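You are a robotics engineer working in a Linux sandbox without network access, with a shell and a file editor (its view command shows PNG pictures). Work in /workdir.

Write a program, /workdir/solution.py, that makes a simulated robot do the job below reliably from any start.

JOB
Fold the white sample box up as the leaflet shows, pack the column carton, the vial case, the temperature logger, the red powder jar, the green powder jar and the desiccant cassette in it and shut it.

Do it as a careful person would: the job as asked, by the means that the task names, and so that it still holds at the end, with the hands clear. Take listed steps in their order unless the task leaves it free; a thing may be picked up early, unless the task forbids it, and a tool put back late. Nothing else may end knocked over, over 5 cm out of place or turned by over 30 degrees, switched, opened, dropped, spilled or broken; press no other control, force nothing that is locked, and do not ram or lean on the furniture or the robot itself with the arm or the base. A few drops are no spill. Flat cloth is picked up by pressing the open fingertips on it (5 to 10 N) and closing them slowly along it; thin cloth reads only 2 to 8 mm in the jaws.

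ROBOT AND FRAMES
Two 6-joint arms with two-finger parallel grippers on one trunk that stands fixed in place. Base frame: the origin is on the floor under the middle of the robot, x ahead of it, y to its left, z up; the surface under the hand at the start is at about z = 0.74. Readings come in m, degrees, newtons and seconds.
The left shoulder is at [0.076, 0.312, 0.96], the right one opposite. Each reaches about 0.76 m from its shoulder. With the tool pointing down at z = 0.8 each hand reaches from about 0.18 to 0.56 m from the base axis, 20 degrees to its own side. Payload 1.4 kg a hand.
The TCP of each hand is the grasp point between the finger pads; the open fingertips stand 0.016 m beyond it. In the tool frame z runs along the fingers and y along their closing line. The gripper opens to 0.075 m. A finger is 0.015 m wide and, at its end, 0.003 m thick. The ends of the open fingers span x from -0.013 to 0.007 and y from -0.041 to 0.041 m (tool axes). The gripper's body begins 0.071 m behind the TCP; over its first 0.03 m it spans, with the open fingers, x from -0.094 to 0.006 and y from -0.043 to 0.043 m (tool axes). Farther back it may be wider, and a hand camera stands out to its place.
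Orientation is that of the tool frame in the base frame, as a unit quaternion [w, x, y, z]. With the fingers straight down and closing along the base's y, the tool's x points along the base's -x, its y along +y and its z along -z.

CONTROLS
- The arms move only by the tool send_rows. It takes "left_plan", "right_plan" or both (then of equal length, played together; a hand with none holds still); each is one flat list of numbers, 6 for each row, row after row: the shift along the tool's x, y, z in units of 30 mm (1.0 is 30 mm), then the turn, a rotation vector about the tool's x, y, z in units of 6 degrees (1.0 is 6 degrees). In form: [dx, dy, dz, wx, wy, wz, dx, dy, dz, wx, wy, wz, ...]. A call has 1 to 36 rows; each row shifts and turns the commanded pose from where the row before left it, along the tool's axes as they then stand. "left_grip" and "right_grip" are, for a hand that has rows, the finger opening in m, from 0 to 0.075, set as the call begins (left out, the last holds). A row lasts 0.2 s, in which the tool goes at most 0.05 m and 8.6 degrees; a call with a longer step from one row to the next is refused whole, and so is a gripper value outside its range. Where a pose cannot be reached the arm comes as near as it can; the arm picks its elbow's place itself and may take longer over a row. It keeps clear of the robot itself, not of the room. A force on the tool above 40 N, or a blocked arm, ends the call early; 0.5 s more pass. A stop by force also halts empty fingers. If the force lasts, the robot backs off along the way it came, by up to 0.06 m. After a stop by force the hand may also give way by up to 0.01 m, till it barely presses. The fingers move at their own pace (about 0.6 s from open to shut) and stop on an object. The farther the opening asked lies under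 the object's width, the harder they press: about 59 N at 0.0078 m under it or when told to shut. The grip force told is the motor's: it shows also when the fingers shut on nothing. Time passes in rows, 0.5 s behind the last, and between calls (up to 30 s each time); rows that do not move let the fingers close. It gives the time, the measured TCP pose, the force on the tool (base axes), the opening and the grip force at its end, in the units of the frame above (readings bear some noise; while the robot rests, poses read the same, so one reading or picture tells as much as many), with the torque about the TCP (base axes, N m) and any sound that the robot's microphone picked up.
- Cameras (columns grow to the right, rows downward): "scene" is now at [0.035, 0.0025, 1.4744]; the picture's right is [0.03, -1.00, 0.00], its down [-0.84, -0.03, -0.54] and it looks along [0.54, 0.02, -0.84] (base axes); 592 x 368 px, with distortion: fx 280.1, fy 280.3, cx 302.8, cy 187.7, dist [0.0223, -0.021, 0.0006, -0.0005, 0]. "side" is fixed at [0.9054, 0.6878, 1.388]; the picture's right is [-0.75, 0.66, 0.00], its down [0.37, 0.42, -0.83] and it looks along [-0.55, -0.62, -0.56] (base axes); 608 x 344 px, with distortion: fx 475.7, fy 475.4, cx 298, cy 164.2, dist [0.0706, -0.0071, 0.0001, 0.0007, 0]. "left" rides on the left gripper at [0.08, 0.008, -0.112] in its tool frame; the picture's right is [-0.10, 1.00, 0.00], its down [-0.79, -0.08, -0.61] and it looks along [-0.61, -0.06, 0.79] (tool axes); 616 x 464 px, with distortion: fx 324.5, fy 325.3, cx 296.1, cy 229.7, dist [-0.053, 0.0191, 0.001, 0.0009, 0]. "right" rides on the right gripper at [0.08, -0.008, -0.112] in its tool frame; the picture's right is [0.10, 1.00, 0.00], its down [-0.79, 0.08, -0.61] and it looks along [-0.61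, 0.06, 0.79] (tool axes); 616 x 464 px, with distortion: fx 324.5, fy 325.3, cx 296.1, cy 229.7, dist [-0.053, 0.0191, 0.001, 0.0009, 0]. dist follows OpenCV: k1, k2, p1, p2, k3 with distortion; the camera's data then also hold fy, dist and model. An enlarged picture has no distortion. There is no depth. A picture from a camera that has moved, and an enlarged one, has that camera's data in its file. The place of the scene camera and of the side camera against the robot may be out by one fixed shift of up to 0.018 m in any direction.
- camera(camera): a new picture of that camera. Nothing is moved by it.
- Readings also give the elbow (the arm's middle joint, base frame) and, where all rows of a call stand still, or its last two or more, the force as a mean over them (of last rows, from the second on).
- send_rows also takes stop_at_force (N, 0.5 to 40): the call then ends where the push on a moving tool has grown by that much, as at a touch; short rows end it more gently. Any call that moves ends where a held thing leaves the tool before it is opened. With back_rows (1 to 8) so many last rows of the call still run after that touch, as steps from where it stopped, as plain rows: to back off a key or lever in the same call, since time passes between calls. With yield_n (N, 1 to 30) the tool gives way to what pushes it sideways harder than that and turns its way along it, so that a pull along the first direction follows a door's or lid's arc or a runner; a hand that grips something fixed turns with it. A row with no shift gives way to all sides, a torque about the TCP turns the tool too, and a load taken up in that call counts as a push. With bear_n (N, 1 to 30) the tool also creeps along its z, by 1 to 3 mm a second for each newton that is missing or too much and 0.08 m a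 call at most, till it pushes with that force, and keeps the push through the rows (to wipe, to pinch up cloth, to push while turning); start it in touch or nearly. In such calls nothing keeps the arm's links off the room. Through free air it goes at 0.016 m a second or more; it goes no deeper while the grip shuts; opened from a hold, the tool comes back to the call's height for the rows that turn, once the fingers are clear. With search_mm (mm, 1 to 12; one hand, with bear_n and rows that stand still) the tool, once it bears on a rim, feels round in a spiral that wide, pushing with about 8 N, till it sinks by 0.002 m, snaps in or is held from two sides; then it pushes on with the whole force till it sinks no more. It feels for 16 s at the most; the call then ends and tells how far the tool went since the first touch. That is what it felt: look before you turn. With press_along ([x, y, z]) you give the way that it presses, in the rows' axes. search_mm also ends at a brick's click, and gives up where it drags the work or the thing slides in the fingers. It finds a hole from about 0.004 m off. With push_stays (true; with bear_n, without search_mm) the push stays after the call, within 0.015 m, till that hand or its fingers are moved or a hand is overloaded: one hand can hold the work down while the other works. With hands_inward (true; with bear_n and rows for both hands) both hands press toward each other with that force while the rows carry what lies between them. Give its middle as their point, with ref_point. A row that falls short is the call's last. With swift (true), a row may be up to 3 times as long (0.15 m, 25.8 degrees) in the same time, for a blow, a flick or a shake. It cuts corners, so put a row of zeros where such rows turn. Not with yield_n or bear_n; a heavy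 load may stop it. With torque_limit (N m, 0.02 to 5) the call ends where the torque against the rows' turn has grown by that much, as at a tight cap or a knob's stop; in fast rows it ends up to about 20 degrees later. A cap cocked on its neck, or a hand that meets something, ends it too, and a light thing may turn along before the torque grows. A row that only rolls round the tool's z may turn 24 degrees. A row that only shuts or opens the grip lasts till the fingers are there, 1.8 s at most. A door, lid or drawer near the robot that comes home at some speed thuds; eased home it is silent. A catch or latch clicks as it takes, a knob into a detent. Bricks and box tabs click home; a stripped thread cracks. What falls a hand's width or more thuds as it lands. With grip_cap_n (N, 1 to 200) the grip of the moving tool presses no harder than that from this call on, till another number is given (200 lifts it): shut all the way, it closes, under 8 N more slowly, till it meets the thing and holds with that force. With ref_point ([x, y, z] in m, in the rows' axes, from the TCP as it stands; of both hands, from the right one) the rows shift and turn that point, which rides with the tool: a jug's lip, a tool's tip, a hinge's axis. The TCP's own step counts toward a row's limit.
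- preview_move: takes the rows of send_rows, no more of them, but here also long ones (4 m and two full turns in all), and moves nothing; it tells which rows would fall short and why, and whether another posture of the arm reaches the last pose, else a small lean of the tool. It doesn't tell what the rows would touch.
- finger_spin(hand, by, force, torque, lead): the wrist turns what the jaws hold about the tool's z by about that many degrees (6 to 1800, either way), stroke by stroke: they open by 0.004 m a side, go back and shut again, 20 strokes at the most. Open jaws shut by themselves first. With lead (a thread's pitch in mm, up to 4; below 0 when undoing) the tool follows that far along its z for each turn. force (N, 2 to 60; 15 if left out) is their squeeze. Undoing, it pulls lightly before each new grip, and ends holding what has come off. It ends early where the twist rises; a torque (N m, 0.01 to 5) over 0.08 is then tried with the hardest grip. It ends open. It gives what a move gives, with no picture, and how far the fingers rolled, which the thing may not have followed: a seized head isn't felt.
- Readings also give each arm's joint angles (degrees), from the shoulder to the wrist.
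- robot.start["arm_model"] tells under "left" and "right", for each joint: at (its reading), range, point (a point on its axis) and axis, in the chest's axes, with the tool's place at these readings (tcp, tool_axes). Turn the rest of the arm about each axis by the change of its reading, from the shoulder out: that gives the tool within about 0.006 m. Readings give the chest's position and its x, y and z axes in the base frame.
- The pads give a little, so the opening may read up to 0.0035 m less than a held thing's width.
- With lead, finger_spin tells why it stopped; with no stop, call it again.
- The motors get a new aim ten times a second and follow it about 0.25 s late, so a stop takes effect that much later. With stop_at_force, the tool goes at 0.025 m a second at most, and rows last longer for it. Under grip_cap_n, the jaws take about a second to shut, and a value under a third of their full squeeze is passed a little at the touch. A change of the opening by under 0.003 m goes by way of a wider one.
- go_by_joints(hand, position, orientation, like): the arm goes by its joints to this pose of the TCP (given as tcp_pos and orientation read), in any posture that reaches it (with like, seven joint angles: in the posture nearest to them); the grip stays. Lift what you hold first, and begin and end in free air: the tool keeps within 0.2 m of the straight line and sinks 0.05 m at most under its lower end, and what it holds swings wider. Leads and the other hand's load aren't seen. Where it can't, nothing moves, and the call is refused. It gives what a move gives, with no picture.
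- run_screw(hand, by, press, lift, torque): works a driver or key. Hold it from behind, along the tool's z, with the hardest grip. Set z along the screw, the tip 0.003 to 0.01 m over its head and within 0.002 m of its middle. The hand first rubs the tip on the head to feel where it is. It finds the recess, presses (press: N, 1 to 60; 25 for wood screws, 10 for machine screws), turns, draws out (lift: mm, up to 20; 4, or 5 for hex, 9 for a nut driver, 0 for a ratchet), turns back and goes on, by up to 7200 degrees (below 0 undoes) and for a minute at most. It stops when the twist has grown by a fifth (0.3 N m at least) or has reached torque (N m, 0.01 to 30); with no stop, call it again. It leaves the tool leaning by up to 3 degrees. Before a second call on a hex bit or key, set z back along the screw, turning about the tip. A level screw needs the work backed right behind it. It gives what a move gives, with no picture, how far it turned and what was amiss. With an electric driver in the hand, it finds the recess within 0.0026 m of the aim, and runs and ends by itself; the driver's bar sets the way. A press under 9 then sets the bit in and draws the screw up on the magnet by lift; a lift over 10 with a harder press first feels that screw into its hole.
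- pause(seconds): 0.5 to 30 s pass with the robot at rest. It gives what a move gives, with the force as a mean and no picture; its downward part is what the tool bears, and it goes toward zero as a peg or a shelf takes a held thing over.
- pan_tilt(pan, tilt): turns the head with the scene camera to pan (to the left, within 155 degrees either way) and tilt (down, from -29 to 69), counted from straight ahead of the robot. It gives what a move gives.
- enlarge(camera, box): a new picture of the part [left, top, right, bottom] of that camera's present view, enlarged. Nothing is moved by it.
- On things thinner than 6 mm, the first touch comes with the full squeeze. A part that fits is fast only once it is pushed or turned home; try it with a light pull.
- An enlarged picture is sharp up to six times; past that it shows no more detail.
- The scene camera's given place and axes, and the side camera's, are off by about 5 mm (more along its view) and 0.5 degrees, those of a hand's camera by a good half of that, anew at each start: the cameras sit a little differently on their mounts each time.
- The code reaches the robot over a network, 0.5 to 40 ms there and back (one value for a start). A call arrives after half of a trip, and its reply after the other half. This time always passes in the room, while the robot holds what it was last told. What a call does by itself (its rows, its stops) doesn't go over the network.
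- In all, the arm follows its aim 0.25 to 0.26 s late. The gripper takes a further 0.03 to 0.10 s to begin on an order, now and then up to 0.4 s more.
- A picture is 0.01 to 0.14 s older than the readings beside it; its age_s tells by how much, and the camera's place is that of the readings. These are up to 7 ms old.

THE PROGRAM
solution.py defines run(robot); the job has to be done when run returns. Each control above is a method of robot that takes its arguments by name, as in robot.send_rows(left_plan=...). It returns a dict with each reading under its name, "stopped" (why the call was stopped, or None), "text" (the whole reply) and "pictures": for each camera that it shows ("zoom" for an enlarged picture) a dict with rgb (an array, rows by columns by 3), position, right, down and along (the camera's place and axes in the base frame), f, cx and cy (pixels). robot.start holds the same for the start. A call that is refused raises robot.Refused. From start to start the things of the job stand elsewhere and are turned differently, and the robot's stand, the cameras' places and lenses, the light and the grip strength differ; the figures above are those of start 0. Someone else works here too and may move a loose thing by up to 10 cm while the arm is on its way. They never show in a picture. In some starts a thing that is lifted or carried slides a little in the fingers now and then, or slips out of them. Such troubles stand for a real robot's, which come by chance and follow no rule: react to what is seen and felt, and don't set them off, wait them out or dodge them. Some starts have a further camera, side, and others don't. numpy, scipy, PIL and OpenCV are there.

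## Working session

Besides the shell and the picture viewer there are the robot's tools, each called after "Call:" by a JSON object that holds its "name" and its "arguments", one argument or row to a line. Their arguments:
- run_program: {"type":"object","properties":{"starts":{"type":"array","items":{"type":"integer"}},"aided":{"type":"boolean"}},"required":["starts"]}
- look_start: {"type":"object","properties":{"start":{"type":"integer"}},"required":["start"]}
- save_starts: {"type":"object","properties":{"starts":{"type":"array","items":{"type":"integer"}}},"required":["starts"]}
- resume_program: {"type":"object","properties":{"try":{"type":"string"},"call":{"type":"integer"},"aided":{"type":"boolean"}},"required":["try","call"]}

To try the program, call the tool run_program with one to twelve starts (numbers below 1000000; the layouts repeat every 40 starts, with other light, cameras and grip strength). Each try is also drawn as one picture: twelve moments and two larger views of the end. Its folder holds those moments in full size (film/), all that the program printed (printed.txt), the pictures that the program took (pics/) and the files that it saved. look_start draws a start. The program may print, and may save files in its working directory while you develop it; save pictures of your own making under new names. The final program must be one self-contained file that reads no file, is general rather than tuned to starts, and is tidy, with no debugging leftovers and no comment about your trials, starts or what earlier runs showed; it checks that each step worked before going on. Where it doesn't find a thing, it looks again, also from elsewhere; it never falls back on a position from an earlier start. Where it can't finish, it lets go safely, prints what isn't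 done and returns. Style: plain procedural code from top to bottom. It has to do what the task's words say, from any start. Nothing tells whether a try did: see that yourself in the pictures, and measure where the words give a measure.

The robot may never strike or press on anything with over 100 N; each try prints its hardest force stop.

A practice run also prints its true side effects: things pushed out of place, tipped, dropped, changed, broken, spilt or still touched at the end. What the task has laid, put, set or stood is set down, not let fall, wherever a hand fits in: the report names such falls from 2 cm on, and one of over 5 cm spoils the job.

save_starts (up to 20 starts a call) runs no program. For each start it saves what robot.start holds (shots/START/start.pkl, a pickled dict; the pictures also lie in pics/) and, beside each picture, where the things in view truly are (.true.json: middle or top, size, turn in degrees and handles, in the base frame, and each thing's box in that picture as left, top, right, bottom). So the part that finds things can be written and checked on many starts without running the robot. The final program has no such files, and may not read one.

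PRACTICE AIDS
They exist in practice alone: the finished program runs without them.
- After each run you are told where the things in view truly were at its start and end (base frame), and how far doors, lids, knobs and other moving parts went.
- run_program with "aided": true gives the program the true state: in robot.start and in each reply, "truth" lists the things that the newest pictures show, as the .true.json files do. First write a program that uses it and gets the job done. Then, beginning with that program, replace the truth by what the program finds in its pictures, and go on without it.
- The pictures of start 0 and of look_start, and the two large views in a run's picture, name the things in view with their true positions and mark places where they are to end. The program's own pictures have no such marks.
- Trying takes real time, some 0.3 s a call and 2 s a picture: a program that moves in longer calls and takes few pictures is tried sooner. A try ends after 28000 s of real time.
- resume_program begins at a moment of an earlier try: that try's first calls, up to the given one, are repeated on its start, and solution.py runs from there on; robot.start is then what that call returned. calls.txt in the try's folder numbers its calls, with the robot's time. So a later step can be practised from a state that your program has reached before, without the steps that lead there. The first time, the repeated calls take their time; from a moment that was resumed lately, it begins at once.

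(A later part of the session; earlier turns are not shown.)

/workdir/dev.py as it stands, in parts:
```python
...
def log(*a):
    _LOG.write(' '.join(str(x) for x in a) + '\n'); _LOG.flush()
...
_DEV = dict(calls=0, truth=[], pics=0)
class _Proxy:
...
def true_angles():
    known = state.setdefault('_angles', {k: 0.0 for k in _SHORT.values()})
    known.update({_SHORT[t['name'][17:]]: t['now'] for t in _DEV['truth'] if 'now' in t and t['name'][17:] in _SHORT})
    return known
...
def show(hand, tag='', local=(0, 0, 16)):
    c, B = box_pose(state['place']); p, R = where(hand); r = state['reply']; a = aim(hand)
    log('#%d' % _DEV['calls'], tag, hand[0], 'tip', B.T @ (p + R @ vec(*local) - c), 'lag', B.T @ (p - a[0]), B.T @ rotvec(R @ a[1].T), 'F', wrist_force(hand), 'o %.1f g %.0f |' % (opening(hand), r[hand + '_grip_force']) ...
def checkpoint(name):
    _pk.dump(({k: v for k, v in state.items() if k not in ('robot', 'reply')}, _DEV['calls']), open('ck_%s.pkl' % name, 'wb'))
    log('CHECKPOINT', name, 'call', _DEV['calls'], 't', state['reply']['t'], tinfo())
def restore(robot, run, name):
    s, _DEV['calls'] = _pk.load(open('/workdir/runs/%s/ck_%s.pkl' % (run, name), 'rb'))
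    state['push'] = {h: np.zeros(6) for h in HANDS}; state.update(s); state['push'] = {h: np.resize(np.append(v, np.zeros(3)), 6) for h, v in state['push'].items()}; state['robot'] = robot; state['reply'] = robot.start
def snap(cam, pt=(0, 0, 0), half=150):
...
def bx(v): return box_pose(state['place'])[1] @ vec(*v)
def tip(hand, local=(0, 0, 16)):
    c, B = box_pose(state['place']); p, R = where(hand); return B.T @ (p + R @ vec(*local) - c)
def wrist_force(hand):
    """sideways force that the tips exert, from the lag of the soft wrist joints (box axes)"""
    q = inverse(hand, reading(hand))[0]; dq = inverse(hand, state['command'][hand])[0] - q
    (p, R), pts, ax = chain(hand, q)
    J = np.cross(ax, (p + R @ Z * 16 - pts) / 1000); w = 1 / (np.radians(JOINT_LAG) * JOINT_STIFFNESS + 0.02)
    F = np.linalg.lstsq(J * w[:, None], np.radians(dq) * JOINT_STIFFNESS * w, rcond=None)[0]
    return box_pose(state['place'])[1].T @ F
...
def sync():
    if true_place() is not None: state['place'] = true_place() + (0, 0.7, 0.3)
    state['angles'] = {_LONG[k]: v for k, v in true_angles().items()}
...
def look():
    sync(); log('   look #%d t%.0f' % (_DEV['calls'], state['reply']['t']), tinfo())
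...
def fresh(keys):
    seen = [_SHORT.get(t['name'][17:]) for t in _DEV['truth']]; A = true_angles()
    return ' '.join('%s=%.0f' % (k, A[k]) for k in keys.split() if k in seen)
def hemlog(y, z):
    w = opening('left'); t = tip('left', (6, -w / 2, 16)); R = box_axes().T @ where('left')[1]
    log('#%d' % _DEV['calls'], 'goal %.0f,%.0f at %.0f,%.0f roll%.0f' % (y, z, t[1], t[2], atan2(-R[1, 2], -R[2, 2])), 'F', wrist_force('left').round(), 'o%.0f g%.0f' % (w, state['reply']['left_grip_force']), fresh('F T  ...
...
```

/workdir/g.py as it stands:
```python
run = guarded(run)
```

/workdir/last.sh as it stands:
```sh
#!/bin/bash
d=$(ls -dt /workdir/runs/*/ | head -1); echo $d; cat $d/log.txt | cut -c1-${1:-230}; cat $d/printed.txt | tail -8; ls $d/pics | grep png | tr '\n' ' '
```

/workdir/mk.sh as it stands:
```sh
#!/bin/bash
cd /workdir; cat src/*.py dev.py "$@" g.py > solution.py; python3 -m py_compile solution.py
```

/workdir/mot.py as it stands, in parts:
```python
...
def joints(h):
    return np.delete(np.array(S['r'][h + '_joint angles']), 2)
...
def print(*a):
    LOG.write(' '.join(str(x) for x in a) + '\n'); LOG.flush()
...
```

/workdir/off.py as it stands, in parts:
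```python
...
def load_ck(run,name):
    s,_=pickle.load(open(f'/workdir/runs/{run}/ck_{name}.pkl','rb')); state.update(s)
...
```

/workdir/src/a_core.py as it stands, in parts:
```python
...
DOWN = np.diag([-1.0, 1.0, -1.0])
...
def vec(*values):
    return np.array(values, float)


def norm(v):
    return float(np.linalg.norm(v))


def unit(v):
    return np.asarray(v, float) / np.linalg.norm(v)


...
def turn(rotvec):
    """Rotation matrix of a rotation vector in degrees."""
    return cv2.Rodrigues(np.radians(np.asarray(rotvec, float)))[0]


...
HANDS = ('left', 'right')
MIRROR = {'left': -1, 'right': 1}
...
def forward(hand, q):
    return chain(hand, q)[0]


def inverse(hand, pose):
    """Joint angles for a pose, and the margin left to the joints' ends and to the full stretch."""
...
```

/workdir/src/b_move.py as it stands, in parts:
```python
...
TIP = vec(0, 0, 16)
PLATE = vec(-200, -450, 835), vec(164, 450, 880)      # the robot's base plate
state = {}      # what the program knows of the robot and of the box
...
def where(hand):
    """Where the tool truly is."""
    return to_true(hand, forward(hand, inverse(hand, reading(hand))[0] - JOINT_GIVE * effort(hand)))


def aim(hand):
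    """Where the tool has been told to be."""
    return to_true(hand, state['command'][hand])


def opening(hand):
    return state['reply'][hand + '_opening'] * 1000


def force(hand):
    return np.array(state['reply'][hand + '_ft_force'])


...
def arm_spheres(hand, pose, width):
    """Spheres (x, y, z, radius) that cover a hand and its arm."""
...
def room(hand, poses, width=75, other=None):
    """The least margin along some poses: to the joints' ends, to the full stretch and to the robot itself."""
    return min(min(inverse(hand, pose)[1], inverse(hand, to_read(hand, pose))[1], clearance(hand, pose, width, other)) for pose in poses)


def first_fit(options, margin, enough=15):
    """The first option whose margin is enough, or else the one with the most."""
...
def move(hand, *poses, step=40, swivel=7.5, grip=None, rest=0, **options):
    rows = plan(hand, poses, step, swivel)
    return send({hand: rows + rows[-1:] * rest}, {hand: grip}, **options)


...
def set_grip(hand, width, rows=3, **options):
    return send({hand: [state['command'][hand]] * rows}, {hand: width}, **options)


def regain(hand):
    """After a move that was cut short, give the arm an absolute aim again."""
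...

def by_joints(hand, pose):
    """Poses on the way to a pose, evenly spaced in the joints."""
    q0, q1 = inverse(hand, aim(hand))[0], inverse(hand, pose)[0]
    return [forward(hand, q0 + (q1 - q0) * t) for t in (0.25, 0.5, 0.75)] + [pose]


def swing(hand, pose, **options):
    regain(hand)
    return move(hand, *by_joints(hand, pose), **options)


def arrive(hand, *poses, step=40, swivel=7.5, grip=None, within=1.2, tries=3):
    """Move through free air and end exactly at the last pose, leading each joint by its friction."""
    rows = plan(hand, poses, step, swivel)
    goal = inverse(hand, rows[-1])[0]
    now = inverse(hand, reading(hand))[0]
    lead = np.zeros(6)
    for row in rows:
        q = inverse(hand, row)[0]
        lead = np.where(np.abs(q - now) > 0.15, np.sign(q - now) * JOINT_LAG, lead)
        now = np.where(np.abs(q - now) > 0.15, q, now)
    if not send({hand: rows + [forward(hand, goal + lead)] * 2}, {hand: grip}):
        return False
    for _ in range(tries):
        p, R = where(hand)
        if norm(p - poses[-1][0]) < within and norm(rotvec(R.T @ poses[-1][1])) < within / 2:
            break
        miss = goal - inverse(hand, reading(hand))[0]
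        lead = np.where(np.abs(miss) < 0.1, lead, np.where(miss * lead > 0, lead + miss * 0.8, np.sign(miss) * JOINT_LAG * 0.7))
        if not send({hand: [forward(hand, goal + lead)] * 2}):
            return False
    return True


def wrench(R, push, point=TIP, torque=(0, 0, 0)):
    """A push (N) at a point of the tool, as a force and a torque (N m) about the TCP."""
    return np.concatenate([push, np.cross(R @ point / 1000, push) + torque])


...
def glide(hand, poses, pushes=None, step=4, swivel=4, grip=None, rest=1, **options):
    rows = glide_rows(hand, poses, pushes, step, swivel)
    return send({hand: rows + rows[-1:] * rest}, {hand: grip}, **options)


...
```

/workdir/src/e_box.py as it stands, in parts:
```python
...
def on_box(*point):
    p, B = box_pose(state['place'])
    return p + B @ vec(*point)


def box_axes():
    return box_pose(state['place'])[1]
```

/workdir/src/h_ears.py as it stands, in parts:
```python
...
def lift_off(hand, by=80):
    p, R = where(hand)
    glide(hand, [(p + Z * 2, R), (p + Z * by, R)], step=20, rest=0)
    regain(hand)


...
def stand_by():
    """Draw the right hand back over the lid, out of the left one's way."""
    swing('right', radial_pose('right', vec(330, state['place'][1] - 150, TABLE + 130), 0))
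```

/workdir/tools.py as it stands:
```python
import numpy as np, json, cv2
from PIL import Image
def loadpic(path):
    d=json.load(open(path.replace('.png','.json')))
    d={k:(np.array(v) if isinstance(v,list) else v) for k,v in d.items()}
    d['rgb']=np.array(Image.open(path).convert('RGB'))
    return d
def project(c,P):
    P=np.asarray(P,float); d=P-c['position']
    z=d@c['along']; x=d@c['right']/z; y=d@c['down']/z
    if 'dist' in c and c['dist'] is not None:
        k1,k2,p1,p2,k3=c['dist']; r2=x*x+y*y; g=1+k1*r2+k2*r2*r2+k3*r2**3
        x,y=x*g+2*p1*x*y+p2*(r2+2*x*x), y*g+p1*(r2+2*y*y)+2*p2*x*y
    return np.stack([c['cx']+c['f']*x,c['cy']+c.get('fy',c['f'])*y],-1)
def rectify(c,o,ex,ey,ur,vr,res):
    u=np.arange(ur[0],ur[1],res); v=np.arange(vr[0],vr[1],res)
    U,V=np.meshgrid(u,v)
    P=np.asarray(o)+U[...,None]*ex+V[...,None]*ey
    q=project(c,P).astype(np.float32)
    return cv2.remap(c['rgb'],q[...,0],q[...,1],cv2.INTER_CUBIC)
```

```bash
cd /workdir && ./last.sh
```

```text
/workdir/runs/061_start17/
   look #297 t589 nS=86 fS=86 nFE=90 fFE=90 nBE=85 fBE~85 F=90 T=31 I=127 box [ 376. -212.    1.]
#298 goal 72,32 at 73,39 roll12 F [-1.  9. -3.] o25 g3 F=90 T=23 I=126 nS=87 fS=87 nFE=90 fFE=90 [ 0.  0. -0.]
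   gap 19 Fr [  1.  -2. -19.]
#299 goal 72,20 at 74,39 roll10 F [-1.  6. -9.] o25 g2 F=90 T=23 I=126 nS=87 fS=87 nFE=90 fFE=90 [ 0.  0. -0.]
   gap 17 Fr [  1.  -1. -20.]
#300 goal 78,18 at 78,38 roll9 F [ 0. -1. -9.] o11 g52 F=91 T=37 I=127 nS=87 fS=87 nFE=90 fFE=90 [ 0.  0. -0.]
   gap 22 Fr [  1.  -1. -20.]
CHECKPOINT deep call 300 t 595.1 nS=87 fS=87 nFE=90 fFE=90 nBE~85 fBE=85 F=91 T=37 I=127 box [ 376. -211.    1.]
  #302 TEXT ['right hand out of reach, approached as far as the arm can: row 4 (row 4: the arm would meet the other arm; short by 0.008 m and 0.0 degrees)']
#302 goal 0,0 at 80,44 roll8 F [-2. -1. -6.] o10 g52 F=90 T=43 I=126 nS=88 fS=88 nFE=90 fFE=90 [16. -4. -4.]
  #303 TEXT ['left hand out of reach, approached as far as the arm can: row 6 (row 6: the arm would meet the other arm; short by 0.004 m and 1.0 degrees)']
#303 goal 3,0 at 80,36 roll5 F [0. 0. 0.] o8 g52 F=91 T=49 I=125 nS=88 fS=88 nFE=90 fFE=90 [20. -4. -2.]
   gap -5 Fr [ 0. -3.  6.]
  #304 TEXT ['left hand out of reach, approached as far as the arm can: row 1 (row 1: the arm would meet the other arm; short by 0.014 m and 3.0 degrees)']
#304 goal -3,0 at 80,36 roll5 F [0. 0. 0.] o8 g52 F=91 T=50 I=124 nS=88 fS=88 nFE=90 fFE=90 [20. -4. -2.]
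   gap -5 Fr [ 0. -3.  5.]
  #305 TEXT ['left hand out of reach, approached as far as the arm can: row 1 (row 1: the arm would meet the other arm; short by 0.014 m and 4.0 degrees)']
#305 goal -9,0 at 80,36 roll5 F [0. 0. 0.] o8 g52 F=91 T=51 I=124 nS=88 fS=88 nFE=90 fFE=90 [20. -4. -2.]
   gap -5 Fr [ 0. -3.  5.]
  #306 TEXT ['left hand out of reach, approached as far as the arm can: row 1 (row 1: the arm would meet the other arm; short by 0.014 m and 4.0 degrees)']
#306 goal -15,0 at 80,36 roll5 F [0. 0. 0.] o8 g52 F=91 T=51 I=124 nS=88 fS=88 nFE=90 fFE=90 [20. -4. -1.]
   gap -5 Fr [ 0. -3.  5.]
CHECKPOINT clamped call 306 t 601.6 nS=88 fS=88 nFE=90 fFE=90 nBE=85 fBE~85 F=91 T=51 I=124 box [ 396. -215.    0.] tilt 2
367_zoom.png 
```

```bash
cd /workdir && python3 - <<'EOF'
from PIL import Image
import glob
a=Image.open('runs/060_start17/pics/357_zoom.png'); b=Image.open('runs/061_start17/pics/367_zoom.png')
W=Image.new('RGB',(a.width*2,a.height)); W.paste(a,(0,0)); W.paste(b,(a.width,0)); W.save('v/a.png')
print(sorted(glob.glob('runs/060_start17/film/*')))
EOF
```

```text
['runs/060_start17/film/00_556s.png', 'runs/060_start17/film/01_556s.png', 'runs/060_start17/film/02_556s.png', 'runs/060_start17/film/03_586s.png', 'runs/060_start17/film/04_586s.png', 'runs/060_start17/film/05_586s.png', 'runs/060_start17/film/06_586s.png', 'runs/060_start17/film/07_586s.png', 'runs/060_start17/film/08_586s.png', 'runs/060_start17/film/09_589s.png', 'runs/060_start17/film/10_589s.png', 'runs/060_start17/film/11_589s.png']
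```

View /workdir/v/a.png

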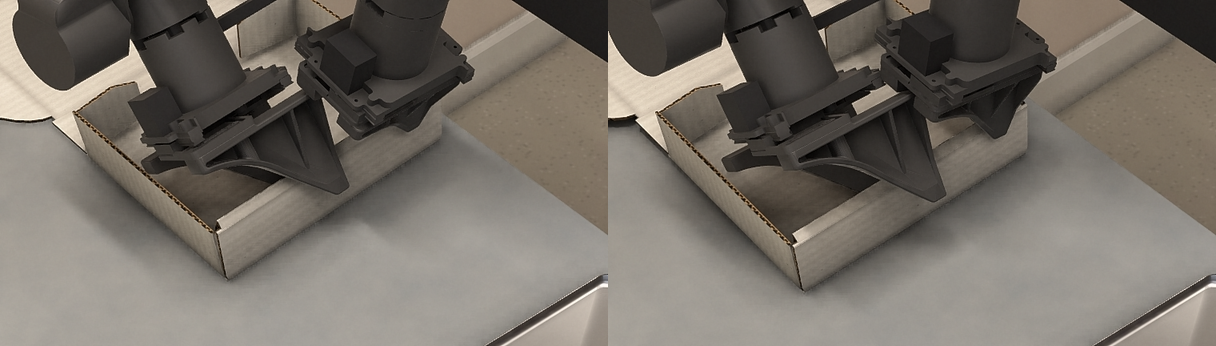

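View /workdir/runs/060_start17/film.png

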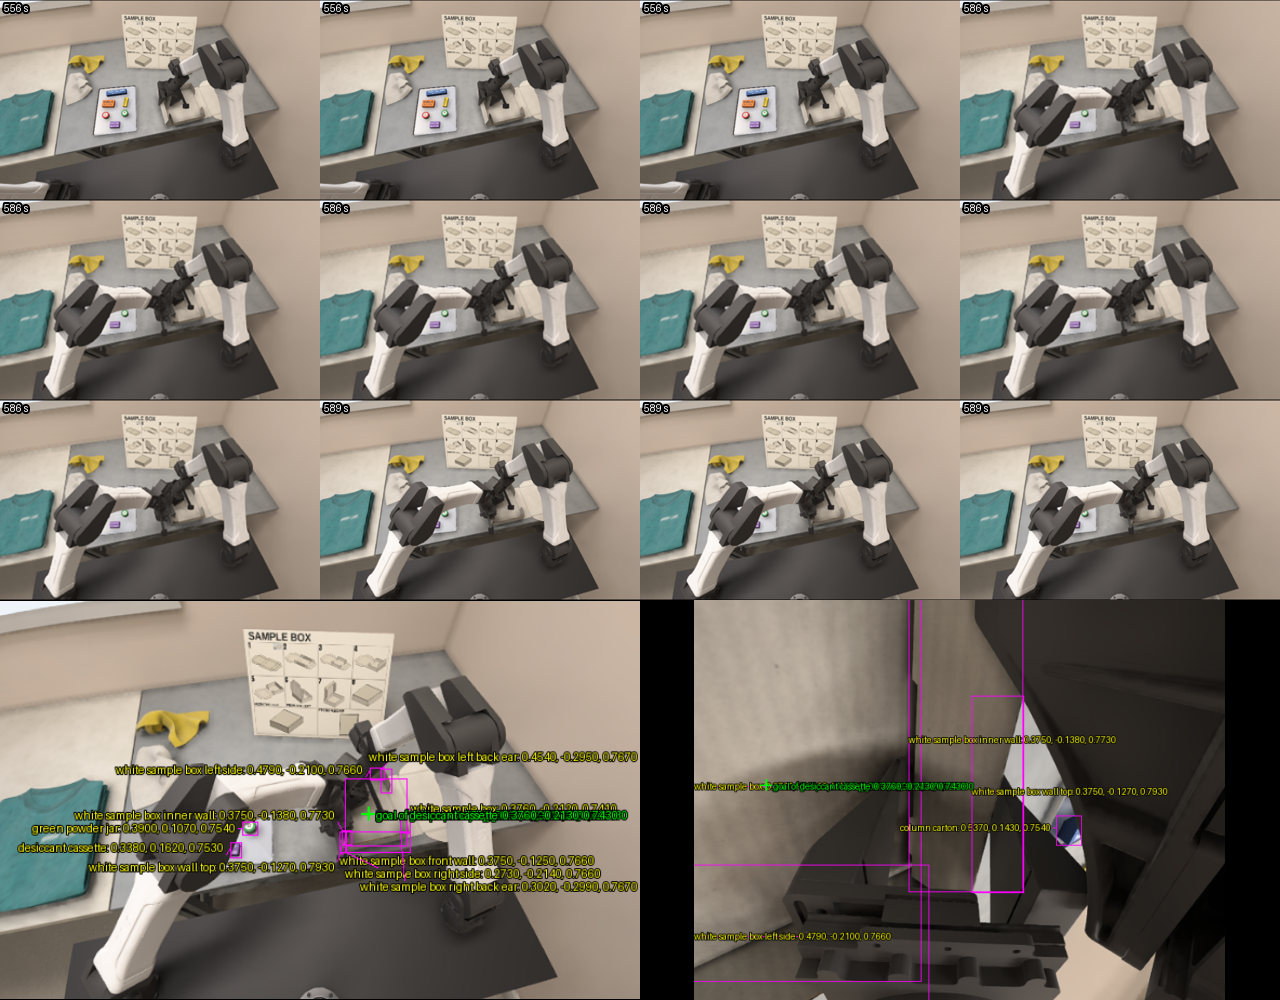

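```bash
cd /workdir && cat > e31.py <<'EOF'
def hp(y,z,roll,width,lean=3,x=-79):
    R = box_axes() @ turn(-X * roll) @ turn(-Y * lean) @ DOWN
    return on_box(x, y, z) - R @ vec(6, -width / 2, 16), R
def run(robot):
    robot = _Proxy(robot); restore(robot, '060_start17', 'pinched'); look(); _DEV['trace'] = False
    p, R = where('right')
    glide('right', [(p, R), (p + bx((8, 1, 12)), R), (p + bx((30, -8, 40)), R), (p + bx((45, -30, 70)), R), (p + bx((45, -110, 110)), R)], step=12, rest=0, grip=opening('right') + 3, grip_cap_n=200)
    hemlog(0, 0); stand_by(); sync(); hemlog(0, 0); checkpoint('alone')
    for y, z, roll, w, fy, fz in ((78, 34, 4, 12, 0, -5), (74, 32, 2, 22, 1, -2), (74, 14, 2, 22, 1, -7), (79, 14, 0, 10, 0, -5)):
        pose = hp(y, z, roll, w)
        ok = glide('left', [pose], [wrench(pose[1], bx((0, fy, fz)))], grip=w if w > 20 else 0, grip_cap_n=200, rest=3); hemlog(y, z)
        if not ok: break
    checkpoint('deep')
    for roll in (-5, -10, -15):
        pose = hp(79, 12, roll, 10)
        ok = glide('left', [pose], [wrench(pose[1], bx((0, 0, -15)))], rest=3); hemlog(roll, 0)
    checkpoint('clamped'); snap('side', (0, 60, 30), 130)
EOF
./mk.sh e31.py
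```

```text
(no output)
```

Call:
{"name": "resume_program", "arguments": {
  "try": "060_start17",
  "call": 297,
  "aided": true
}}

```text
start 17: the program ran to its end; ended at 610 s after 10 calls; force stops 0; side effects: sample box is still touched; sample box front is still touched; sample box inner is still touched; picture: runs/062_start17/film.png
truly, at the start (base frame, m): white sample box middle [0.433, -0.177, 0.741], turned 175.0 degrees; column carton middle [0.537, 0.143, 0.754], turned -93.0 degrees; white sample box inside top [0.433, -0.178, 0.743], turned 175.0 degrees; vial case middle [0.471, 0.191, 0.754], turned -102.0 degrees; temperature logger middle [0.462, 0.098, 0.752], turned -16.0 degrees; red powder jar middle [0.4, 0.206, 0.754], turned -96.0 degrees; green powder jar middle [0.39, 0.107, 0.754], turned -96.0 degrees; desiccant cassette middle [0.338, 0.162, 0.753], turned -101.0 degrees; steel sample tray middle [0.437, 0.152, 0.746], turned -96.0 degrees; white sample box right front ear middle [0.317, -0.054, 0.741], turned to -0.0 degrees (shut 90.0, open 0.0); white sample box right side middle [0.307, -0.166, 0.741], turned to 0.0 degrees (shut 90.0, open 0.0); white sample box inner wall middle [0.446, -0.012, 0.741], turned to -0.0 degrees (shut 90.0, open 0.0); white sample box wall top middle [0.444, -0.039, 0.741], turned to -0.0 degrees (shut 90.0, open 0.0); white sample box front wall middle [0.442, -0.066, 0.741], turned to -0.0 degrees (shut 90.0, open 0.0); white sample box right back ear middle [0.299, -0.276, 0.741], turned to 0.0 degrees (shut 90.0, open 0.0); white sample box back wall middle [0.424, -0.287, 0.741], turned to -0.0 degrees (shut 90.0, open 0.0)
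truly, at the end (base frame, m): white sample box middle [0.403, -0.21, 0.744], turned -177.0 degrees; column carton middle [0.537, 0.143, 0.754], turned -93.0 degrees; white sample box inside top [0.404, -0.212, 0.745], turned -177.0 degrees; vial case middle [0.471, 0.191, 0.754], turned -102.0 degrees; temperature logger middle [0.462, 0.098, 0.752], turned -16.0 degrees; red powder jar middle [0.4, 0.206, 0.754], turned -96.0 degrees; green powder jar middle [0.39, 0.107, 0.754], turned -96.0 degrees; desiccant cassette middle [0.338, 0.162, 0.753], turned -101.0 degrees; white sample box right front ear middle [0.325, -0.131, 0.767], turned to 90.0 degrees (shut 90.0, open 0.0); white sample box front wall middle [0.398, -0.124, 0.768], turned to 90.6 degrees (shut 90.0, open 0.0); white sample box inner wall middle [0.398, -0.13, 0.772], turned to 120.6 degrees (shut 90.0, open 0.0); white sample box wall top middle [0.397, -0.127, 0.794], turned to 58.8 degrees (shut 90.0, open 0.0); white sample box right side middle [0.301, -0.216, 0.766], turned to 87.9 degrees (shut 90.0, open 0.0); white sample box right back ear middle [0.333, -0.3, 0.767], turned to 85.1 degrees (shut 90.0, open 0.0); white sample box right lid wing middle [0.301, -0.436, 0.742], turned to 0.3 degrees (shut 90.0, open 0.0); white sample box back wall middle [0.41, -0.321, 0.744], turned to 0.5 degrees (shut 90.0, open 0.0)
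truly, parts that move: white sample box right front ear turns from 90 (shut) to 0 (open) degrees: -0 at the start, -0 to 90 on the way, 90 at the end; white sample box right side turns from 90 (shut) to 0 (open) degrees: 0 at the start, 0 to 88 on the way, 87.9 at the end; white sample box inner wall turns from 90 (shut) to 0 (open) degrees: -0 at the start, -0 to 126.6 on the way, 120.6 at the end; white sample box wall top turns from 90 (shut) to 0 (open) degrees: -0 at the start, -0 to 58.8 on the way, 58.8 at the end; white sample box front wall turns from 90 (shut) to 0 (open) degrees: -0 at the start, -0 to 90.6 on the way, 90.6 at the end; white sample box right back ear turns from 90 (shut) to 0 (open) degrees: 0 at the start, 0 to 85.3 on the way, 85.1 at the end; white sample box back wall turns from 90 (shut) to 0 (open) degrees: -0 at the start, -4.1 to 0.5 on the way, 0.5 at the end; white sample box left side turns from 90 (shut) to 0 (open) degrees: 86.5 at the start, 86.5 to 87.7 on the way, 87.7 at the end
```

```bash
cd /workdir && ./last.sh
```

```text
/workdir/runs/062_start17/
   look #297 t589 nS=86 fS=86 nFE=90 fFE~90 nBE=85 fBE=85 F=90 T=31 I=127 box [ 376. -212.    1.]
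#298 goal 0,0 at 69,34 roll14 F [-4.  3. -4.] o8 g52 F=91 T=57 I=122 nS=88 fS=88 nFE=90 [ 27. -13.   1.]
#299 goal 0,0 at 84,34 roll14 F [-4.  3. -4.] o8 g52 F=91 T=57 I=122 nS=88 nFE=90 [ 0. -1. -0.]
CHECKPOINT alone call 299 t 596.4 nS=88 fS~88 nFE=90 fFE~90 nBE=85 fBE~85 F=91 T=57 I=122 B=-4 box [ 403. -224.    2.] tilt 14
#300 goal 78,34 at 81,35 roll4 F [-1.  1. -1.] o8 g52 F=91 T=58 I=121 nS=88 nFE=90 [ 2. -2. -1.]
#301 goal 74,32 at 77,33 roll2 F [-1.  1. -0.] o22 g1 F=88 T=40 I=110 nS=88 nFE=89 [-1.  8. -1.]
#302 goal 74,14 at 87,5 roll-0 F [-1.  0. -5.] o22 g1 F=90 T=46 I=118 nS=88 nFE=90 [-2. 17. -2.]
#303 goal 79,14 at 88,6 roll-1 F [-1. -0. -4.] o8 g52 F=91 T=58 I=122 nS=88 nFE=90 [ 4. 10. -1.]
CHECKPOINT deep call 303 t 604.4 nS=88 fS~88 nFE=90 fFE~90 nBE=85 fBE~85 F=91 T=58 I=122 box [ 407. -213.    1.]
#304 goal -5,0 at 86,6 roll-1 F [ -2.   1. -12.] o8 g52 F=91 T=59 I=121 nS=88 nFE=90 [ 4. 10. -1.]
#305 goal -10,0 at 87,5 roll-3 F [ -3.   2. -16.] o9 g52 F=91 T=59 I=121 nS=88 nFE=90 [ 3. 11. -0.]
#306 goal -15,0 at 86,6 roll-3 F [ -4.   3. -16.] o9 g52 F=91 T=59 I=121 nS=88 nFE=90 [ 0. 13.  1.]
CHECKPOINT clamped call 306 t 609.8 nS=88 fS~88 nFE=90 fFE~90 nBE=85 fBE~85 F=91 T=59 I=121 box [ 403. -210.    3.] tilt 1
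368_zoom.png 
```

```bash
cd /workdir && cat > e32.py <<'EOF'
def run(robot):
    robot = _Proxy(robot); restore(robot, '062_start17', 'deep'); look(); _DEV['trace'] = False
    R = box_axes() @ turn(Y * 8) @ turn(Z * 90) @ DOWN
    def on(z): return on_box(80, 83, z) - R @ vec(-3, 0, 16), R
    log('room', room('right', [on(54), on(100)], 10))
    swing('right', on(110), grip=10, grip_cap_n=200)
    arrive('right', on(64), step=15); show('right', 'above')
    set_grip('left', 0, grip_cap_n=12)
    for N in (8, 16, 24, 30, 35):
        ok = glide('right', [on(53)], [wrench(R, -Z * N)], rest=4); log(N, tip('right', (-3, 0, 16)), force('right'), opening('left'), fresh('F T I nS fS'))
        if not ok: break
    checkpoint('pressed'); snap('side', (0, 60, 30), 130)
    lift_off('right'); log(fresh('F T I nS fS'))
    set_grip('left', 40, rows=8, grip_cap_n=200); log(fresh('F T I nS fS'))
EOF
./mk.sh e32.py
```

```text
(no output)
```

Call:
{"name": "resume_program", "arguments": {
  "try": "062_start17",
  "call": 303,
  "aided": true
}}

```text
start 17: the program ran to its end; ended at 615 s after 8 calls; force stops 0; side effects: sample box is still touched; sample box inner is still touched; picture: runs/063_start17/film.png
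truly, at the start (base frame, m): white sample box middle [0.433, -0.177, 0.741], turned 175.0 degrees; column carton middle [0.537, 0.143, 0.754], turned -93.0 degrees; white sample box inside top [0.433, -0.178, 0.743], turned 175.0 degrees; vial case middle [0.471, 0.191, 0.754], turned -102.0 degrees; temperature logger middle [0.462, 0.098, 0.752], turned -16.0 degrees; red powder jar middle [0.4, 0.206, 0.754], turned -96.0 degrees; green powder jar middle [0.39, 0.107, 0.754], turned -96.0 degrees; desiccant cassette middle [0.338, 0.162, 0.753], turned -101.0 degrees; steel sample tray middle [0.437, 0.152, 0.746], turned -96.0 degrees; white sample box right front ear middle [0.317, -0.054, 0.741], turned to -0.0 degrees (shut 90.0, open 0.0); white sample box right side middle [0.307, -0.166, 0.741], turned to 0.0 degrees (shut 90.0, open 0.0); white sample box inner wall middle [0.446, -0.012, 0.741], turned to -0.0 degrees (shut 90.0, open 0.0); white sample box wall top middle [0.444, -0.039, 0.741], turned to -0.0 degrees (shut 90.0, open 0.0); white sample box front wall middle [0.442, -0.066, 0.741], turned to -0.0 degrees (shut 90.0, open 0.0); white sample box right back ear middle [0.299, -0.276, 0.741], turned to 0.0 degrees (shut 90.0, open 0.0); white sample box back wall middle [0.424, -0.287, 0.741], turned to -0.0 degrees (shut 90.0, open 0.0)
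truly, at the end (base frame, m): white sample box middle [0.407, -0.209, 0.741], turned -179.0 degrees; column carton middle [0.537, 0.143, 0.754], turned -93.0 degrees; white sample box inside top [0.407, -0.21, 0.743], turned -179.0 degrees; vial case middle [0.471, 0.191, 0.754], turned -102.0 degrees; temperature logger middle [0.462, 0.098, 0.752], turned -16.0 degrees; red powder jar middle [0.4, 0.206, 0.754], turned -96.0 degrees; green powder jar middle [0.39, 0.107, 0.754], turned -96.0 degrees; desiccant cassette middle [0.338, 0.162, 0.753], turned -101.0 degrees; white sample box right front ear middle [0.332, -0.127, 0.767], turned to 89.5 degrees (shut 90.0, open 0.0); white sample box front wall middle [0.405, -0.122, 0.766], turned to 88.7 degrees (shut 90.0, open 0.0); white sample box inner wall middle [0.406, -0.136, 0.773], turned to 111.1 degrees (shut 90.0, open 0.0); white sample box right side middle [0.304, -0.21, 0.766], turned to 87.8 degrees (shut 90.0, open 0.0); white sample box wall top middle [0.405, -0.124, 0.792], turned to 45.0 degrees (shut 90.0, open 0.0); white sample box left front ear middle [0.479, -0.124, 0.767], turned to 89.5 degrees (shut 90.0, open 0.0); white sample box right back ear middle [0.333, -0.296, 0.766], turned to 85.0 degrees (shut 90.0, open 0.0); white sample box left side middle [0.509, -0.207, 0.766], turned to 87.8 degrees (shut 90.0, open 0.0)
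truly, parts that move: white sample box right front ear turns from 90 (shut) to 0 (open) degrees: -0 at the start, -0 to 90 on the way, 89.5 at the end; white sample box right side turns from 90 (shut) to 0 (open) degrees: 0 at the start, 0 to 88 on the way, 87.8 at the end; white sample box inner wall turns from 90 (shut) to 0 (open) degrees: -0 at the start, -0 to 126.6 on the way, 111.1 at the end; white sample box wall top turns from 90 (shut) to 0 (open) degrees: -0 at the start, -0 to 59.1 on the way, 45 at the end; white sample box front wall turns from 90 (shut) to 0 (open) degrees: -0 at the start, -0 to 90.6 on the way, 88.7 at the end; white sample box right back ear turns from 90 (shut) to 0 (open) degrees: 0 at the start, 0 to 85.3 on the way, 85 at the end; white sample box back wall turns from 90 (shut) to 0 (open) degrees: -0 at the start, -4.1 to -0 on the way, 0 at the end; white sample box left side turns from 90 (shut) to 0 (open) degrees: 86.5 at the start, 86.5 to 87.9 on the way, 87.8 at the end
```

```bash
cd /workdir && ./last.sh
```

```text
/workdir/runs/063_start17/
   look #303 t604 nS=88 fS~88 nFE=90 fFE~90 nBE=85 fBE~85 F=91 T=58 I=122 box [ 407. -213.    1.]
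room -18.503119164959188
  #304 TEXT ['right hand out of reach, approached as far as the arm can: row 10 (row 10: the arm would meet the other arm; short by 0.007 m and 2.0 degrees)']
  #305 TEXT ['right hand out of reach, approached as far as the arm can: row 3 (row 3: the arm would meet the other arm; short by 0.009 m and 2.0 degrees)']
#305 above r tip [ 53.8 -10.1 118.6] lag [ 0.  0. -0.] [-0.  0. -0.] F [0. 0. 0.] o 9.5 g 0 | nS=88 fS=88 nFE=90 fFE~90 nBE=85 fBE=85 F=91 T=58 I=121 box [ 407. -213.    1.]
  #307 TEXT ['right hand out of reach, approached as far as the arm can: row 1 (row 1: the arm would meet the other arm; short by 0.007 m and 1.0 degrees)']
8 [ 55.6  -6.6 117.5] [-2.6  0.  -0.5] 9.0 F=91 T=59 I=120 nS=88 fS=88
CHECKPOINT pressed call 307 t 609.9 nS=88 fS=88 nFE=90 fFE~90 nBE=85 fBE=85 F=91 T=59 I=120 box [ 407. -213.    1.]
F=90 T=59 I=120 nS=88 fS=88
F=89 T=45 I=111 nS=88 fS=88
370_zoom.png 
```

```bash
cd /workdir && cat > t2.py <<'EOF'
from off import *
import itertools
load_ck('062_start17','deep'); state['place']=vec(395,-213,0)
def gap(pl,wl,pr,wr):
    a=arm_spheres('left',pl,wl); b=arm_spheres('right',pr,wr)
    D=np.linalg.norm(a[:,None,:3]-b[:,:3],axis=2)-a[:,None,3]-b[:,3]
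    pla=min((np.linalg.norm(s[:,:3]-np.clip(s[:,:3],*PLATE),axis=1)-s[:,3]).min() for s in (a,b))
    return min(D.min(),pla,inverse('left',pl)[1]*2,inverse('right',pr)[1]*2), np.unravel_index(D.argmin(),D.shape)
def P(x,z,spin,roll,lean):
    R=box_axes()@turn(-X*roll)@turn(Y*lean)@turn(Z*spin)@DOWN
    return on_box(x,83,z)-R@TIP,R
res=[]
for clamp in HANDS:
    for xc in (-80,-40,0,40):
      for lc in (-15,0,15):
        pc=P(xc,15,0,0,lc)
        for xp in (-90,-60,60,90):
            if abs(xp-xc)<60: continue
            for spin in range(-135,136,45):
                for roll in (-30,-20,-10,0,10,20,30):
                    for lean in (-20,-10,0,10,20):
                        pp=P(xp,54,spin,roll,lean)
                        g,ij=gap(pc,10,pp,10) if clamp=='left' else gap(pp,10,pc,10)
                        if g>20: res.append((round(np.hypot(roll,lean)),-round(g),clamp,xc,lc,xp,spin,roll,lean))
res.sort()
for c in HANDS:
    for r in [r for r in res if r[2]==c][:14]: print(r)
EOF
time python3 t2.py
```

```text
(0, -22, 'left', -40, -15, 90, -45, 0, 0)
(0, -20, 'left', -80, 0, 90, -45, 0, 0)
(10, -26, 'left', -40, -15, 90, -90, 0, 10)
(10, -20, 'left', -80, 0, 90, -90, 0, 10)
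(14, -35, 'left', -40, -15, 90, -90, -10, 10)
(14, -25, 'left', -40, -15, 90, -45, -10, 10)
(14, -20, 'left', -80, 0, 90, -90, -10, 10)
(14, -20, 'left', -80, 0, 90, -45, -10, 10)
(20, -22, 'left', -40, -15, 90, 45, -20, 0)
(20, -21, 'left', -40, -15, 90, -90, -20, 0)
(20, -20, 'left', -80, 0, 90, -90, -20, 0)
(22, -37, 'left', -40, -15, 90, -90, -20, 10)
(22, -25, 'left', -40, -15, 90, 90, -20, 10)
(22, -22, 'left', -40, -15, 90, -45, -20, 10)
(22, -23, 'right', 40, 15, -90, 45, 10, -20)
(22, -23, 'right', 40, 15, -90, 45, 20, -10)
(22, -21, 'right', 40, 0, -90, -135, 10, -20)
(28, -23, 'right', 40, 15, -90, 45, 20, -20)
(28, -23, 'right', 40, 15, -60, 45, 20, -20)
(28, -21, 'right', 0, 15, -90, -135, 20, -20)
(28, -21, 'right', 40, 0, -90, -135, 20, -20)
(30, -23, 'right', 40, 15, -90, -135, 30, 0)
(30, -23, 'right', 40, 15, -90, 45, 30, 0)
(32, -23, 'right', 40, 15, -90, -135, 30, -10)
(32, -23, 'right', 40, 15, -90, 45, 30, -10)
(32, -23, 'right', 40, 15, -60, -135, 30, -10)
(32, -21, 'right', 40, 0, -90, -135, 30, -10)
(32, -20, 'right', 40, 15, -60, 45, 30, -10)
real	0m5.967s
user	0m6.022s
sys	0m0.060s
```

```bash
cd /workdir && sed -i 's/R = box_axes() @ turn(Y \* 8) @ turn(Z \* 90) @ DOWN/R = box_axes() @ turn(X * 6) @ turn(Y * 8) @ turn(-Z * 65) @ DOWN/; s/on_box(80, 83, z)/on_box(86, 83, z)/; s/grip=10/grip=4/' e32.py && ./mk.sh e32.py
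```

```text
(no output)
```

Call:
{"name": "resume_program", "arguments": {
  "try": "062_start17",
  "call": 303,
  "aided": true
}}

```text
start 17: the program ran to its end; ended at 614 s after 8 calls; force stops 0; side effects: sample box is still touched; sample box inner is still touched; picture: runs/064_start17/film.png
truly, at the start (base frame, m): white sample box middle [0.433, -0.177, 0.741], turned 175.0 degrees; column carton middle [0.537, 0.143, 0.754], turned -93.0 degrees; white sample box inside top [0.433, -0.178, 0.743], turned 175.0 degrees; vial case middle [0.471, 0.191, 0.754], turned -102.0 degrees; temperature logger middle [0.462, 0.098, 0.752], turned -16.0 degrees; red powder jar middle [0.4, 0.206, 0.754], turned -96.0 degrees; green powder jar middle [0.39, 0.107, 0.754], turned -96.0 degrees; desiccant cassette middle [0.338, 0.162, 0.753], turned -101.0 degrees; steel sample tray middle [0.437, 0.152, 0.746], turned -96.0 degrees; white sample box right front ear middle [0.317, -0.054, 0.741], turned to -0.0 degrees (shut 90.0, open 0.0); white sample box right side middle [0.307, -0.166, 0.741], turned to 0.0 degrees (shut 90.0, open 0.0); white sample box inner wall middle [0.446, -0.012, 0.741], turned to -0.0 degrees (shut 90.0, open 0.0); white sample box wall top middle [0.444, -0.039, 0.741], turned to -0.0 degrees (shut 90.0, open 0.0); white sample box front wall middle [0.442, -0.066, 0.741], turned to -0.0 degrees (shut 90.0, open 0.0); white sample box right back ear middle [0.299, -0.276, 0.741], turned to 0.0 degrees (shut 90.0, open 0.0); white sample box back wall middle [0.424, -0.287, 0.741], turned to -0.0 degrees (shut 90.0, open 0.0)
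truly, at the end (base frame, m): white sample box middle [0.408, -0.212, 0.741], turned -178.0 degrees; column carton middle [0.537, 0.143, 0.754], turned -93.0 degrees; white sample box inside top [0.408, -0.213, 0.743], turned -178.0 degrees; vial case middle [0.471, 0.191, 0.754], turned -102.0 degrees; temperature logger middle [0.462, 0.098, 0.752], turned -16.0 degrees; red powder jar middle [0.4, 0.206, 0.754], turned -96.0 degrees; green powder jar middle [0.39, 0.107, 0.754], turned -96.0 degrees; desiccant cassette middle [0.338, 0.162, 0.753], turned -101.0 degrees; white sample box right front ear middle [0.332, -0.13, 0.767], turned to 89.6 degrees (shut 90.0, open 0.0); white sample box front wall middle [0.406, -0.125, 0.766], turned to 89.6 degrees (shut 90.0, open 0.0); white sample box inner wall middle [0.406, -0.136, 0.771], turned to 116.3 degrees (shut 90.0, open 0.0); white sample box wall top middle [0.406, -0.127, 0.792], turned to 48.6 degrees (shut 90.0, open 0.0); white sample box right side middle [0.306, -0.215, 0.766], turned to 87.9 degrees (shut 90.0, open 0.0); white sample box right back ear middle [0.335, -0.299, 0.766], turned to 85.1 degrees (shut 90.0, open 0.0); white sample box left side middle [0.51, -0.209, 0.766], turned to 87.8 degrees (shut 90.0, open 0.0); white sample box left back ear middle [0.486, -0.295, 0.766], turned to 85.3 degrees (shut 90.0, open 0.0)
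truly, parts that move: white sample box right front ear turns from 90 (shut) to 0 (open) degrees: -0 at the start, -0 to 90 on the way, 89.6 at the end; white sample box right side turns from 90 (shut) to 0 (open) degrees: 0 at the start, 0 to 87.9 on the way, 87.9 at the end; white sample box inner wall turns from 90 (shut) to 0 (open) degrees: -0 at the start, -0 to 121.6 on the way, 116.3 at the end; white sample box wall top turns from 90 (shut) to 0 (open) degrees: -0 at the start, -0 to 59.1 on the way, 48.6 at the end; white sample box front wall turns from 90 (shut) to 0 (open) degrees: -0 at the start, -0 to 90.6 on the way, 89.6 at the end; white sample box right back ear turns from 90 (shut) to 0 (open) degrees: 0 at the start, 0 to 85.1 on the way, 85.1 at the end; white sample box back wall turns from 90 (shut) to 0 (open) degrees: -0 at the start, -0 to -0 on the way, 0 at the end; white sample box right lid wing turns from 90 (shut) to 0 (open) degrees: 0.2 at the start, 0.2 to 0.2 on the way, 0.2 at the end
```

```bash
cd /workdir && ./last.sh
```

```text
/workdir/runs/064_start17/
   look #303 t604 nS=88 fS~88 nFE=90 fFE~90 nBE=85 fBE~85 F=91 T=58 I=122 box [ 407. -213.    1.]
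room 7.621054061744189
  #304 TEXT ['right hand out of reach, approached as far as the arm can: row 6 (row 6: the arm would meet the other arm; short by 0.034 m and 6.0 degrees)', 'the left forearm leant on something, up to 4 N']
  #305 TEXT ['right hand out of reach, approached as far as the arm can: row 1 (row 1: the arm would meet the other arm; short by 0.015 m and 2.0 degrees)']
#305 above r tip [ 43.8 -17.8 131.9] lag [-0. -0.  0.] [-0.  0.  0.] F [0. 0. 0.] o 3.4 g 0 | nS=88 fS=88 nFE=90 fFE~90 nBE=85 fBE=85 F=91 T=58 I=121 box [ 408. -212.    1.]
  #307 TEXT ['right hand out of reach, approached as far as the arm can: row 1 (row 1: the arm would meet the other arm; short by 0.008 m and 1.0 degrees)']
8 [ 46.  -20.  131.6] [-1.5 -3.  -0.3] 9.0 F=91 T=59 I=120 nS=88 fS=88
CHECKPOINT pressed call 307 t 608.9 nS=88 fS=88 nFE=90 fFE~90 nBE=85 fBE=85 F=91 T=59 I=120 box [ 408. -212.    1.]
F=90 T=59 I=120 nS=88 fS=88
F=90 T=49 I=116 nS=88 fS=88
371_zoom.png 
```

```bash
cd /workdir && python3 - <<'EOF'
import re
s=open('src/b_move.py').read()
old=s[s.index("def by_joints(hand, pose):"):s.index("def arrive(")]
new='''def by_joints(hand, pose, start=None, count=4):
    """Poses on the way to a pose, evenly spaced in the joints."""
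    q0, q1 = inverse(hand, start or aim(hand))[0], inverse(hand, pose)[0]
    return [forward(hand, q0 + (q1 - q0) * i / count) for i in range(1, count)] + [pose]


def swing(hand, pose, **options):
    """Go to a pose through free air, with a detour if the straight way comes near the robot itself."""
    regain(hand)
    start = aim(hand)
    middle, R = by_joints(hand, pose, count=2)[0]
    aside = -Y * MIRROR[hand]
    detours = [(middle + way * far, R) for far in (50, 100, 150) for way in (X, aside, unit(X + aside), Z, unit(X + Z))]
    ways = [by_joints(hand, pose, count=8)] + [by_joints(hand, via, count=5) + by_joints(hand, pose, via, 5) for via in detours]
    enough = min(room(hand, [start, pose]), 25) - 2
    way = first_fit(ways, lambda way: room(hand, way), enough)
    return move(hand, *(way[1::2] if way is ways[0] else way), **options)


'''
s=s.replace(old,new); open('src/b_move.py','w').write(s)
EOF
./mk.sh e32.py
```

```text
(no output)
```

Call:
{"name": "resume_program", "arguments": {
  "try": "062_start17",
  "call": 303,
  "aided": true
}}

```text
start 17: the program ran to its end; ended at 626 s after 15 calls; force stops 0; side effects: sample box front is still touched; sample box inner is still touched; picture: runs/065_start17/film.png
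truly, at the start (base frame, m): white sample box middle [0.433, -0.177, 0.741], turned 175.0 degrees; column carton middle [0.537, 0.143, 0.754], turned -93.0 degrees; white sample box inside top [0.433, -0.178, 0.743], turned 175.0 degrees; vial case middle [0.471, 0.191, 0.754], turned -102.0 degrees; temperature logger middle [0.462, 0.098, 0.752], turned -16.0 degrees; red powder jar middle [0.4, 0.206, 0.754], turned -96.0 degrees; green powder jar middle [0.39, 0.107, 0.754], turned -96.0 degrees; desiccant cassette middle [0.338, 0.162, 0.753], turned -101.0 degrees; steel sample tray middle [0.437, 0.152, 0.746], turned -96.0 degrees; white sample box right front ear middle [0.317, -0.054, 0.741], turned to -0.0 degrees (shut 90.0, open 0.0); white sample box right side middle [0.307, -0.166, 0.741], turned to 0.0 degrees (shut 90.0, open 0.0); white sample box inner wall middle [0.446, -0.012, 0.741], turned to -0.0 degrees (shut 90.0, open 0.0); white sample box wall top middle [0.444, -0.039, 0.741], turned to -0.0 degrees (shut 90.0, open 0.0); white sample box front wall middle [0.442, -0.066, 0.741], turned to -0.0 degrees (shut 90.0, open 0.0); white sample box right back ear middle [0.299, -0.276, 0.741], turned to 0.0 degrees (shut 90.0, open 0.0); white sample box back wall middle [0.424, -0.287, 0.741], turned to -0.0 degrees (shut 90.0, open 0.0)
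truly, at the end (base frame, m): white sample box middle [0.407, -0.204, 0.741], turned -180.0 degrees; column carton middle [0.537, 0.143, 0.754], turned -93.0 degrees; white sample box inside top [0.407, -0.206, 0.743], turned -180.0 degrees; vial case middle [0.471, 0.191, 0.754], turned -102.0 degrees; temperature logger middle [0.462, 0.098, 0.752], turned -16.0 degrees; red powder jar middle [0.4, 0.206, 0.754], turned -96.0 degrees; green powder jar middle [0.39, 0.107, 0.754], turned -96.0 degrees; desiccant cassette middle [0.338, 0.162, 0.753], turned -101.0 degrees; white sample box right front ear middle [0.333, -0.121, 0.767], turned to 89.2 degrees (shut 90.0, open 0.0); white sample box right side middle [0.305, -0.205, 0.766], turned to 87.8 degrees (shut 90.0, open 0.0); white sample box inner wall middle [0.407, -0.135, 0.778], turned to 98.2 degrees (shut 90.0, open 0.0); white sample box front wall middle [0.406, -0.116, 0.766], turned to 85.9 degrees (shut 90.0, open 0.0); white sample box wall top middle [0.406, -0.116, 0.792], turned to 40.9 degrees (shut 90.0, open 0.0); white sample box left side middle [0.509, -0.203, 0.766], turned to 87.8 degrees (shut 90.0, open 0.0); white sample box right back ear middle [0.332, -0.29, 0.766], turned to 85.1 degrees (shut 90.0, open 0.0); white sample box left back ear middle [0.483, -0.289, 0.766], turned to 85.3 degrees (shut 90.0, open 0.0)
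truly, parts that move: white sample box right front ear turns from 90 (shut) to 0 (open) degrees: -0 at the start, -0 to 90 on the way, 89.2 at the end; white sample box right side turns from 90 (shut) to 0 (open) degrees: 0 at the start, 0 to 88 on the way, 87.8 at the end; white sample box inner wall turns from 90 (shut) to 0 (open) degrees: -0 at the start, -0 to 121.6 on the way, 98.2 at the end; white sample box wall top turns from 90 (shut) to 0 (open) degrees: -0 at the start, -0 to 61.6 on the way, 40.9 at the end; white sample box front wall turns from 90 (shut) to 0 (open) degrees: -0 at the start, -0 to 90.6 on the way, 85.9 at the end; white sample box right back ear turns from 90 (shut) to 0 (open) degrees: 0 at the start, 0 to 85.1 on the way, 85.1 at the end; white sample box back wall turns from 90 (shut) to 0 (open) degrees: -0 at the start, -0 to -0 on the way, 0 at the end; white sample box right lid wing turns from 90 (shut) to 0 (open) degrees: 0.2 at the start, 0.2 to 0.2 on the way, 0.2 at the end
```

```bash
cd /workdir && ./last.sh
```

```text
/workdir/runs/065_start17/
   look #303 t604 nS=88 fS~88 nFE=90 fFE~90 nBE=85 fBE~85 F=91 T=58 I=122 box [ 407. -213.    1.]
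room 7.621054061744189
#308 above r tip [85.7 85.5 64.9] lag [-1.5 -3.5 -2.6] [-0.4  0.  -0.2] F [-0.5  0.3  0.8] o 3.4 g 0 | nS=88 fS=88 nFE=90 fFE~90 nBE=85 fBE=85 F=91 T=58 I=121 box [ 407. -213.    1.]
8 [85.6 81.3 54.4] [-1.6 -1.6 10.4] 9.0 F=90 T=59 I=120 nS=88 fS=88
16 [85.4 81.7 53.5] [-0.6 -0.8 18.9] 9.0 F=90 T=60 I=119 nS=88 fS=88
24 [84.  81.7 51.6] [-1.5 -1.1 25.4] 9.0 F=90 T=61 I=119 nS=88 fS=88
30 [81.2 80.5 48.3] [ 0.3 -0.3 29.5] 9.0 F=90 T=61 I=118 nS=88 fS=88
  #314 STOP row 4 (right hand): the arm was blocked; the commanded pose of 6
35 [83.3 82.  55.8] [-0.8 -0.4  2.2] 9.2 F=90 T=62 I=118 nS=88 fS=88
CHECKPOINT pressed call 314 t 621.5 nS=88 fS=88 nFE=90 fFE~90 nBE=85 fBE=85 F=90 T=62 I=118 box [ 407. -213.    2.]
F=90 T=61 I=118 nS=88 fS=88
F=86 T=41 I=98 nS=88 fS=88
378_zoom.png 
```

```bash
cd /workdir && cat > e32.py <<'EOF'
def run(robot):
    robot = _Proxy(robot); restore(robot, '062_start17', 'deep'); look(); _DEV['trace'] = False
    R = box_axes() @ turn(X * 6) @ turn(Y * 8) @ turn(-Z * 65) @ DOWN
    def on(z): return on_box(86, 83, z) - R @ vec(-3, 0, 16), R
    swing('right', on(110), grip=4, grip_cap_n=200)
    arrive('right', on(64), step=15); checkpoint('above')
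    def say(tag): log(tag, tip('right', (-3, 0, 16)), force('right'), 'o%.1f g%.0f' % (opening('left'), state['reply']['left_grip_force']), wrist_force('left').round(), ' '.join('%s=%.1f' % (k, true_angles()[k]) for k in 'F T I nS fS'.split()))
    p, Q = where('left'); glide('left', [(p, Q)], grip=13, grip_cap_n=200, rest=3); say('loose')
    for N, rest in ((10, 2), (20, 4), (30, 10), (30, 25)):
        ok = glide('right', [on(53)], [wrench(R, -Z * N)], rest=rest); say(N)
        if not ok: return
    checkpoint('pressed')
    for w in (18, 24, 30, 18, 12, 0, 14, 0, 14):
        set_grip('left', w, rows=6, grip_cap_n=30); say('w%d' % w)
    snap('side', (0, 60, 30), 130)
EOF
./mk.sh e32.py
```

```text
(no output)
```

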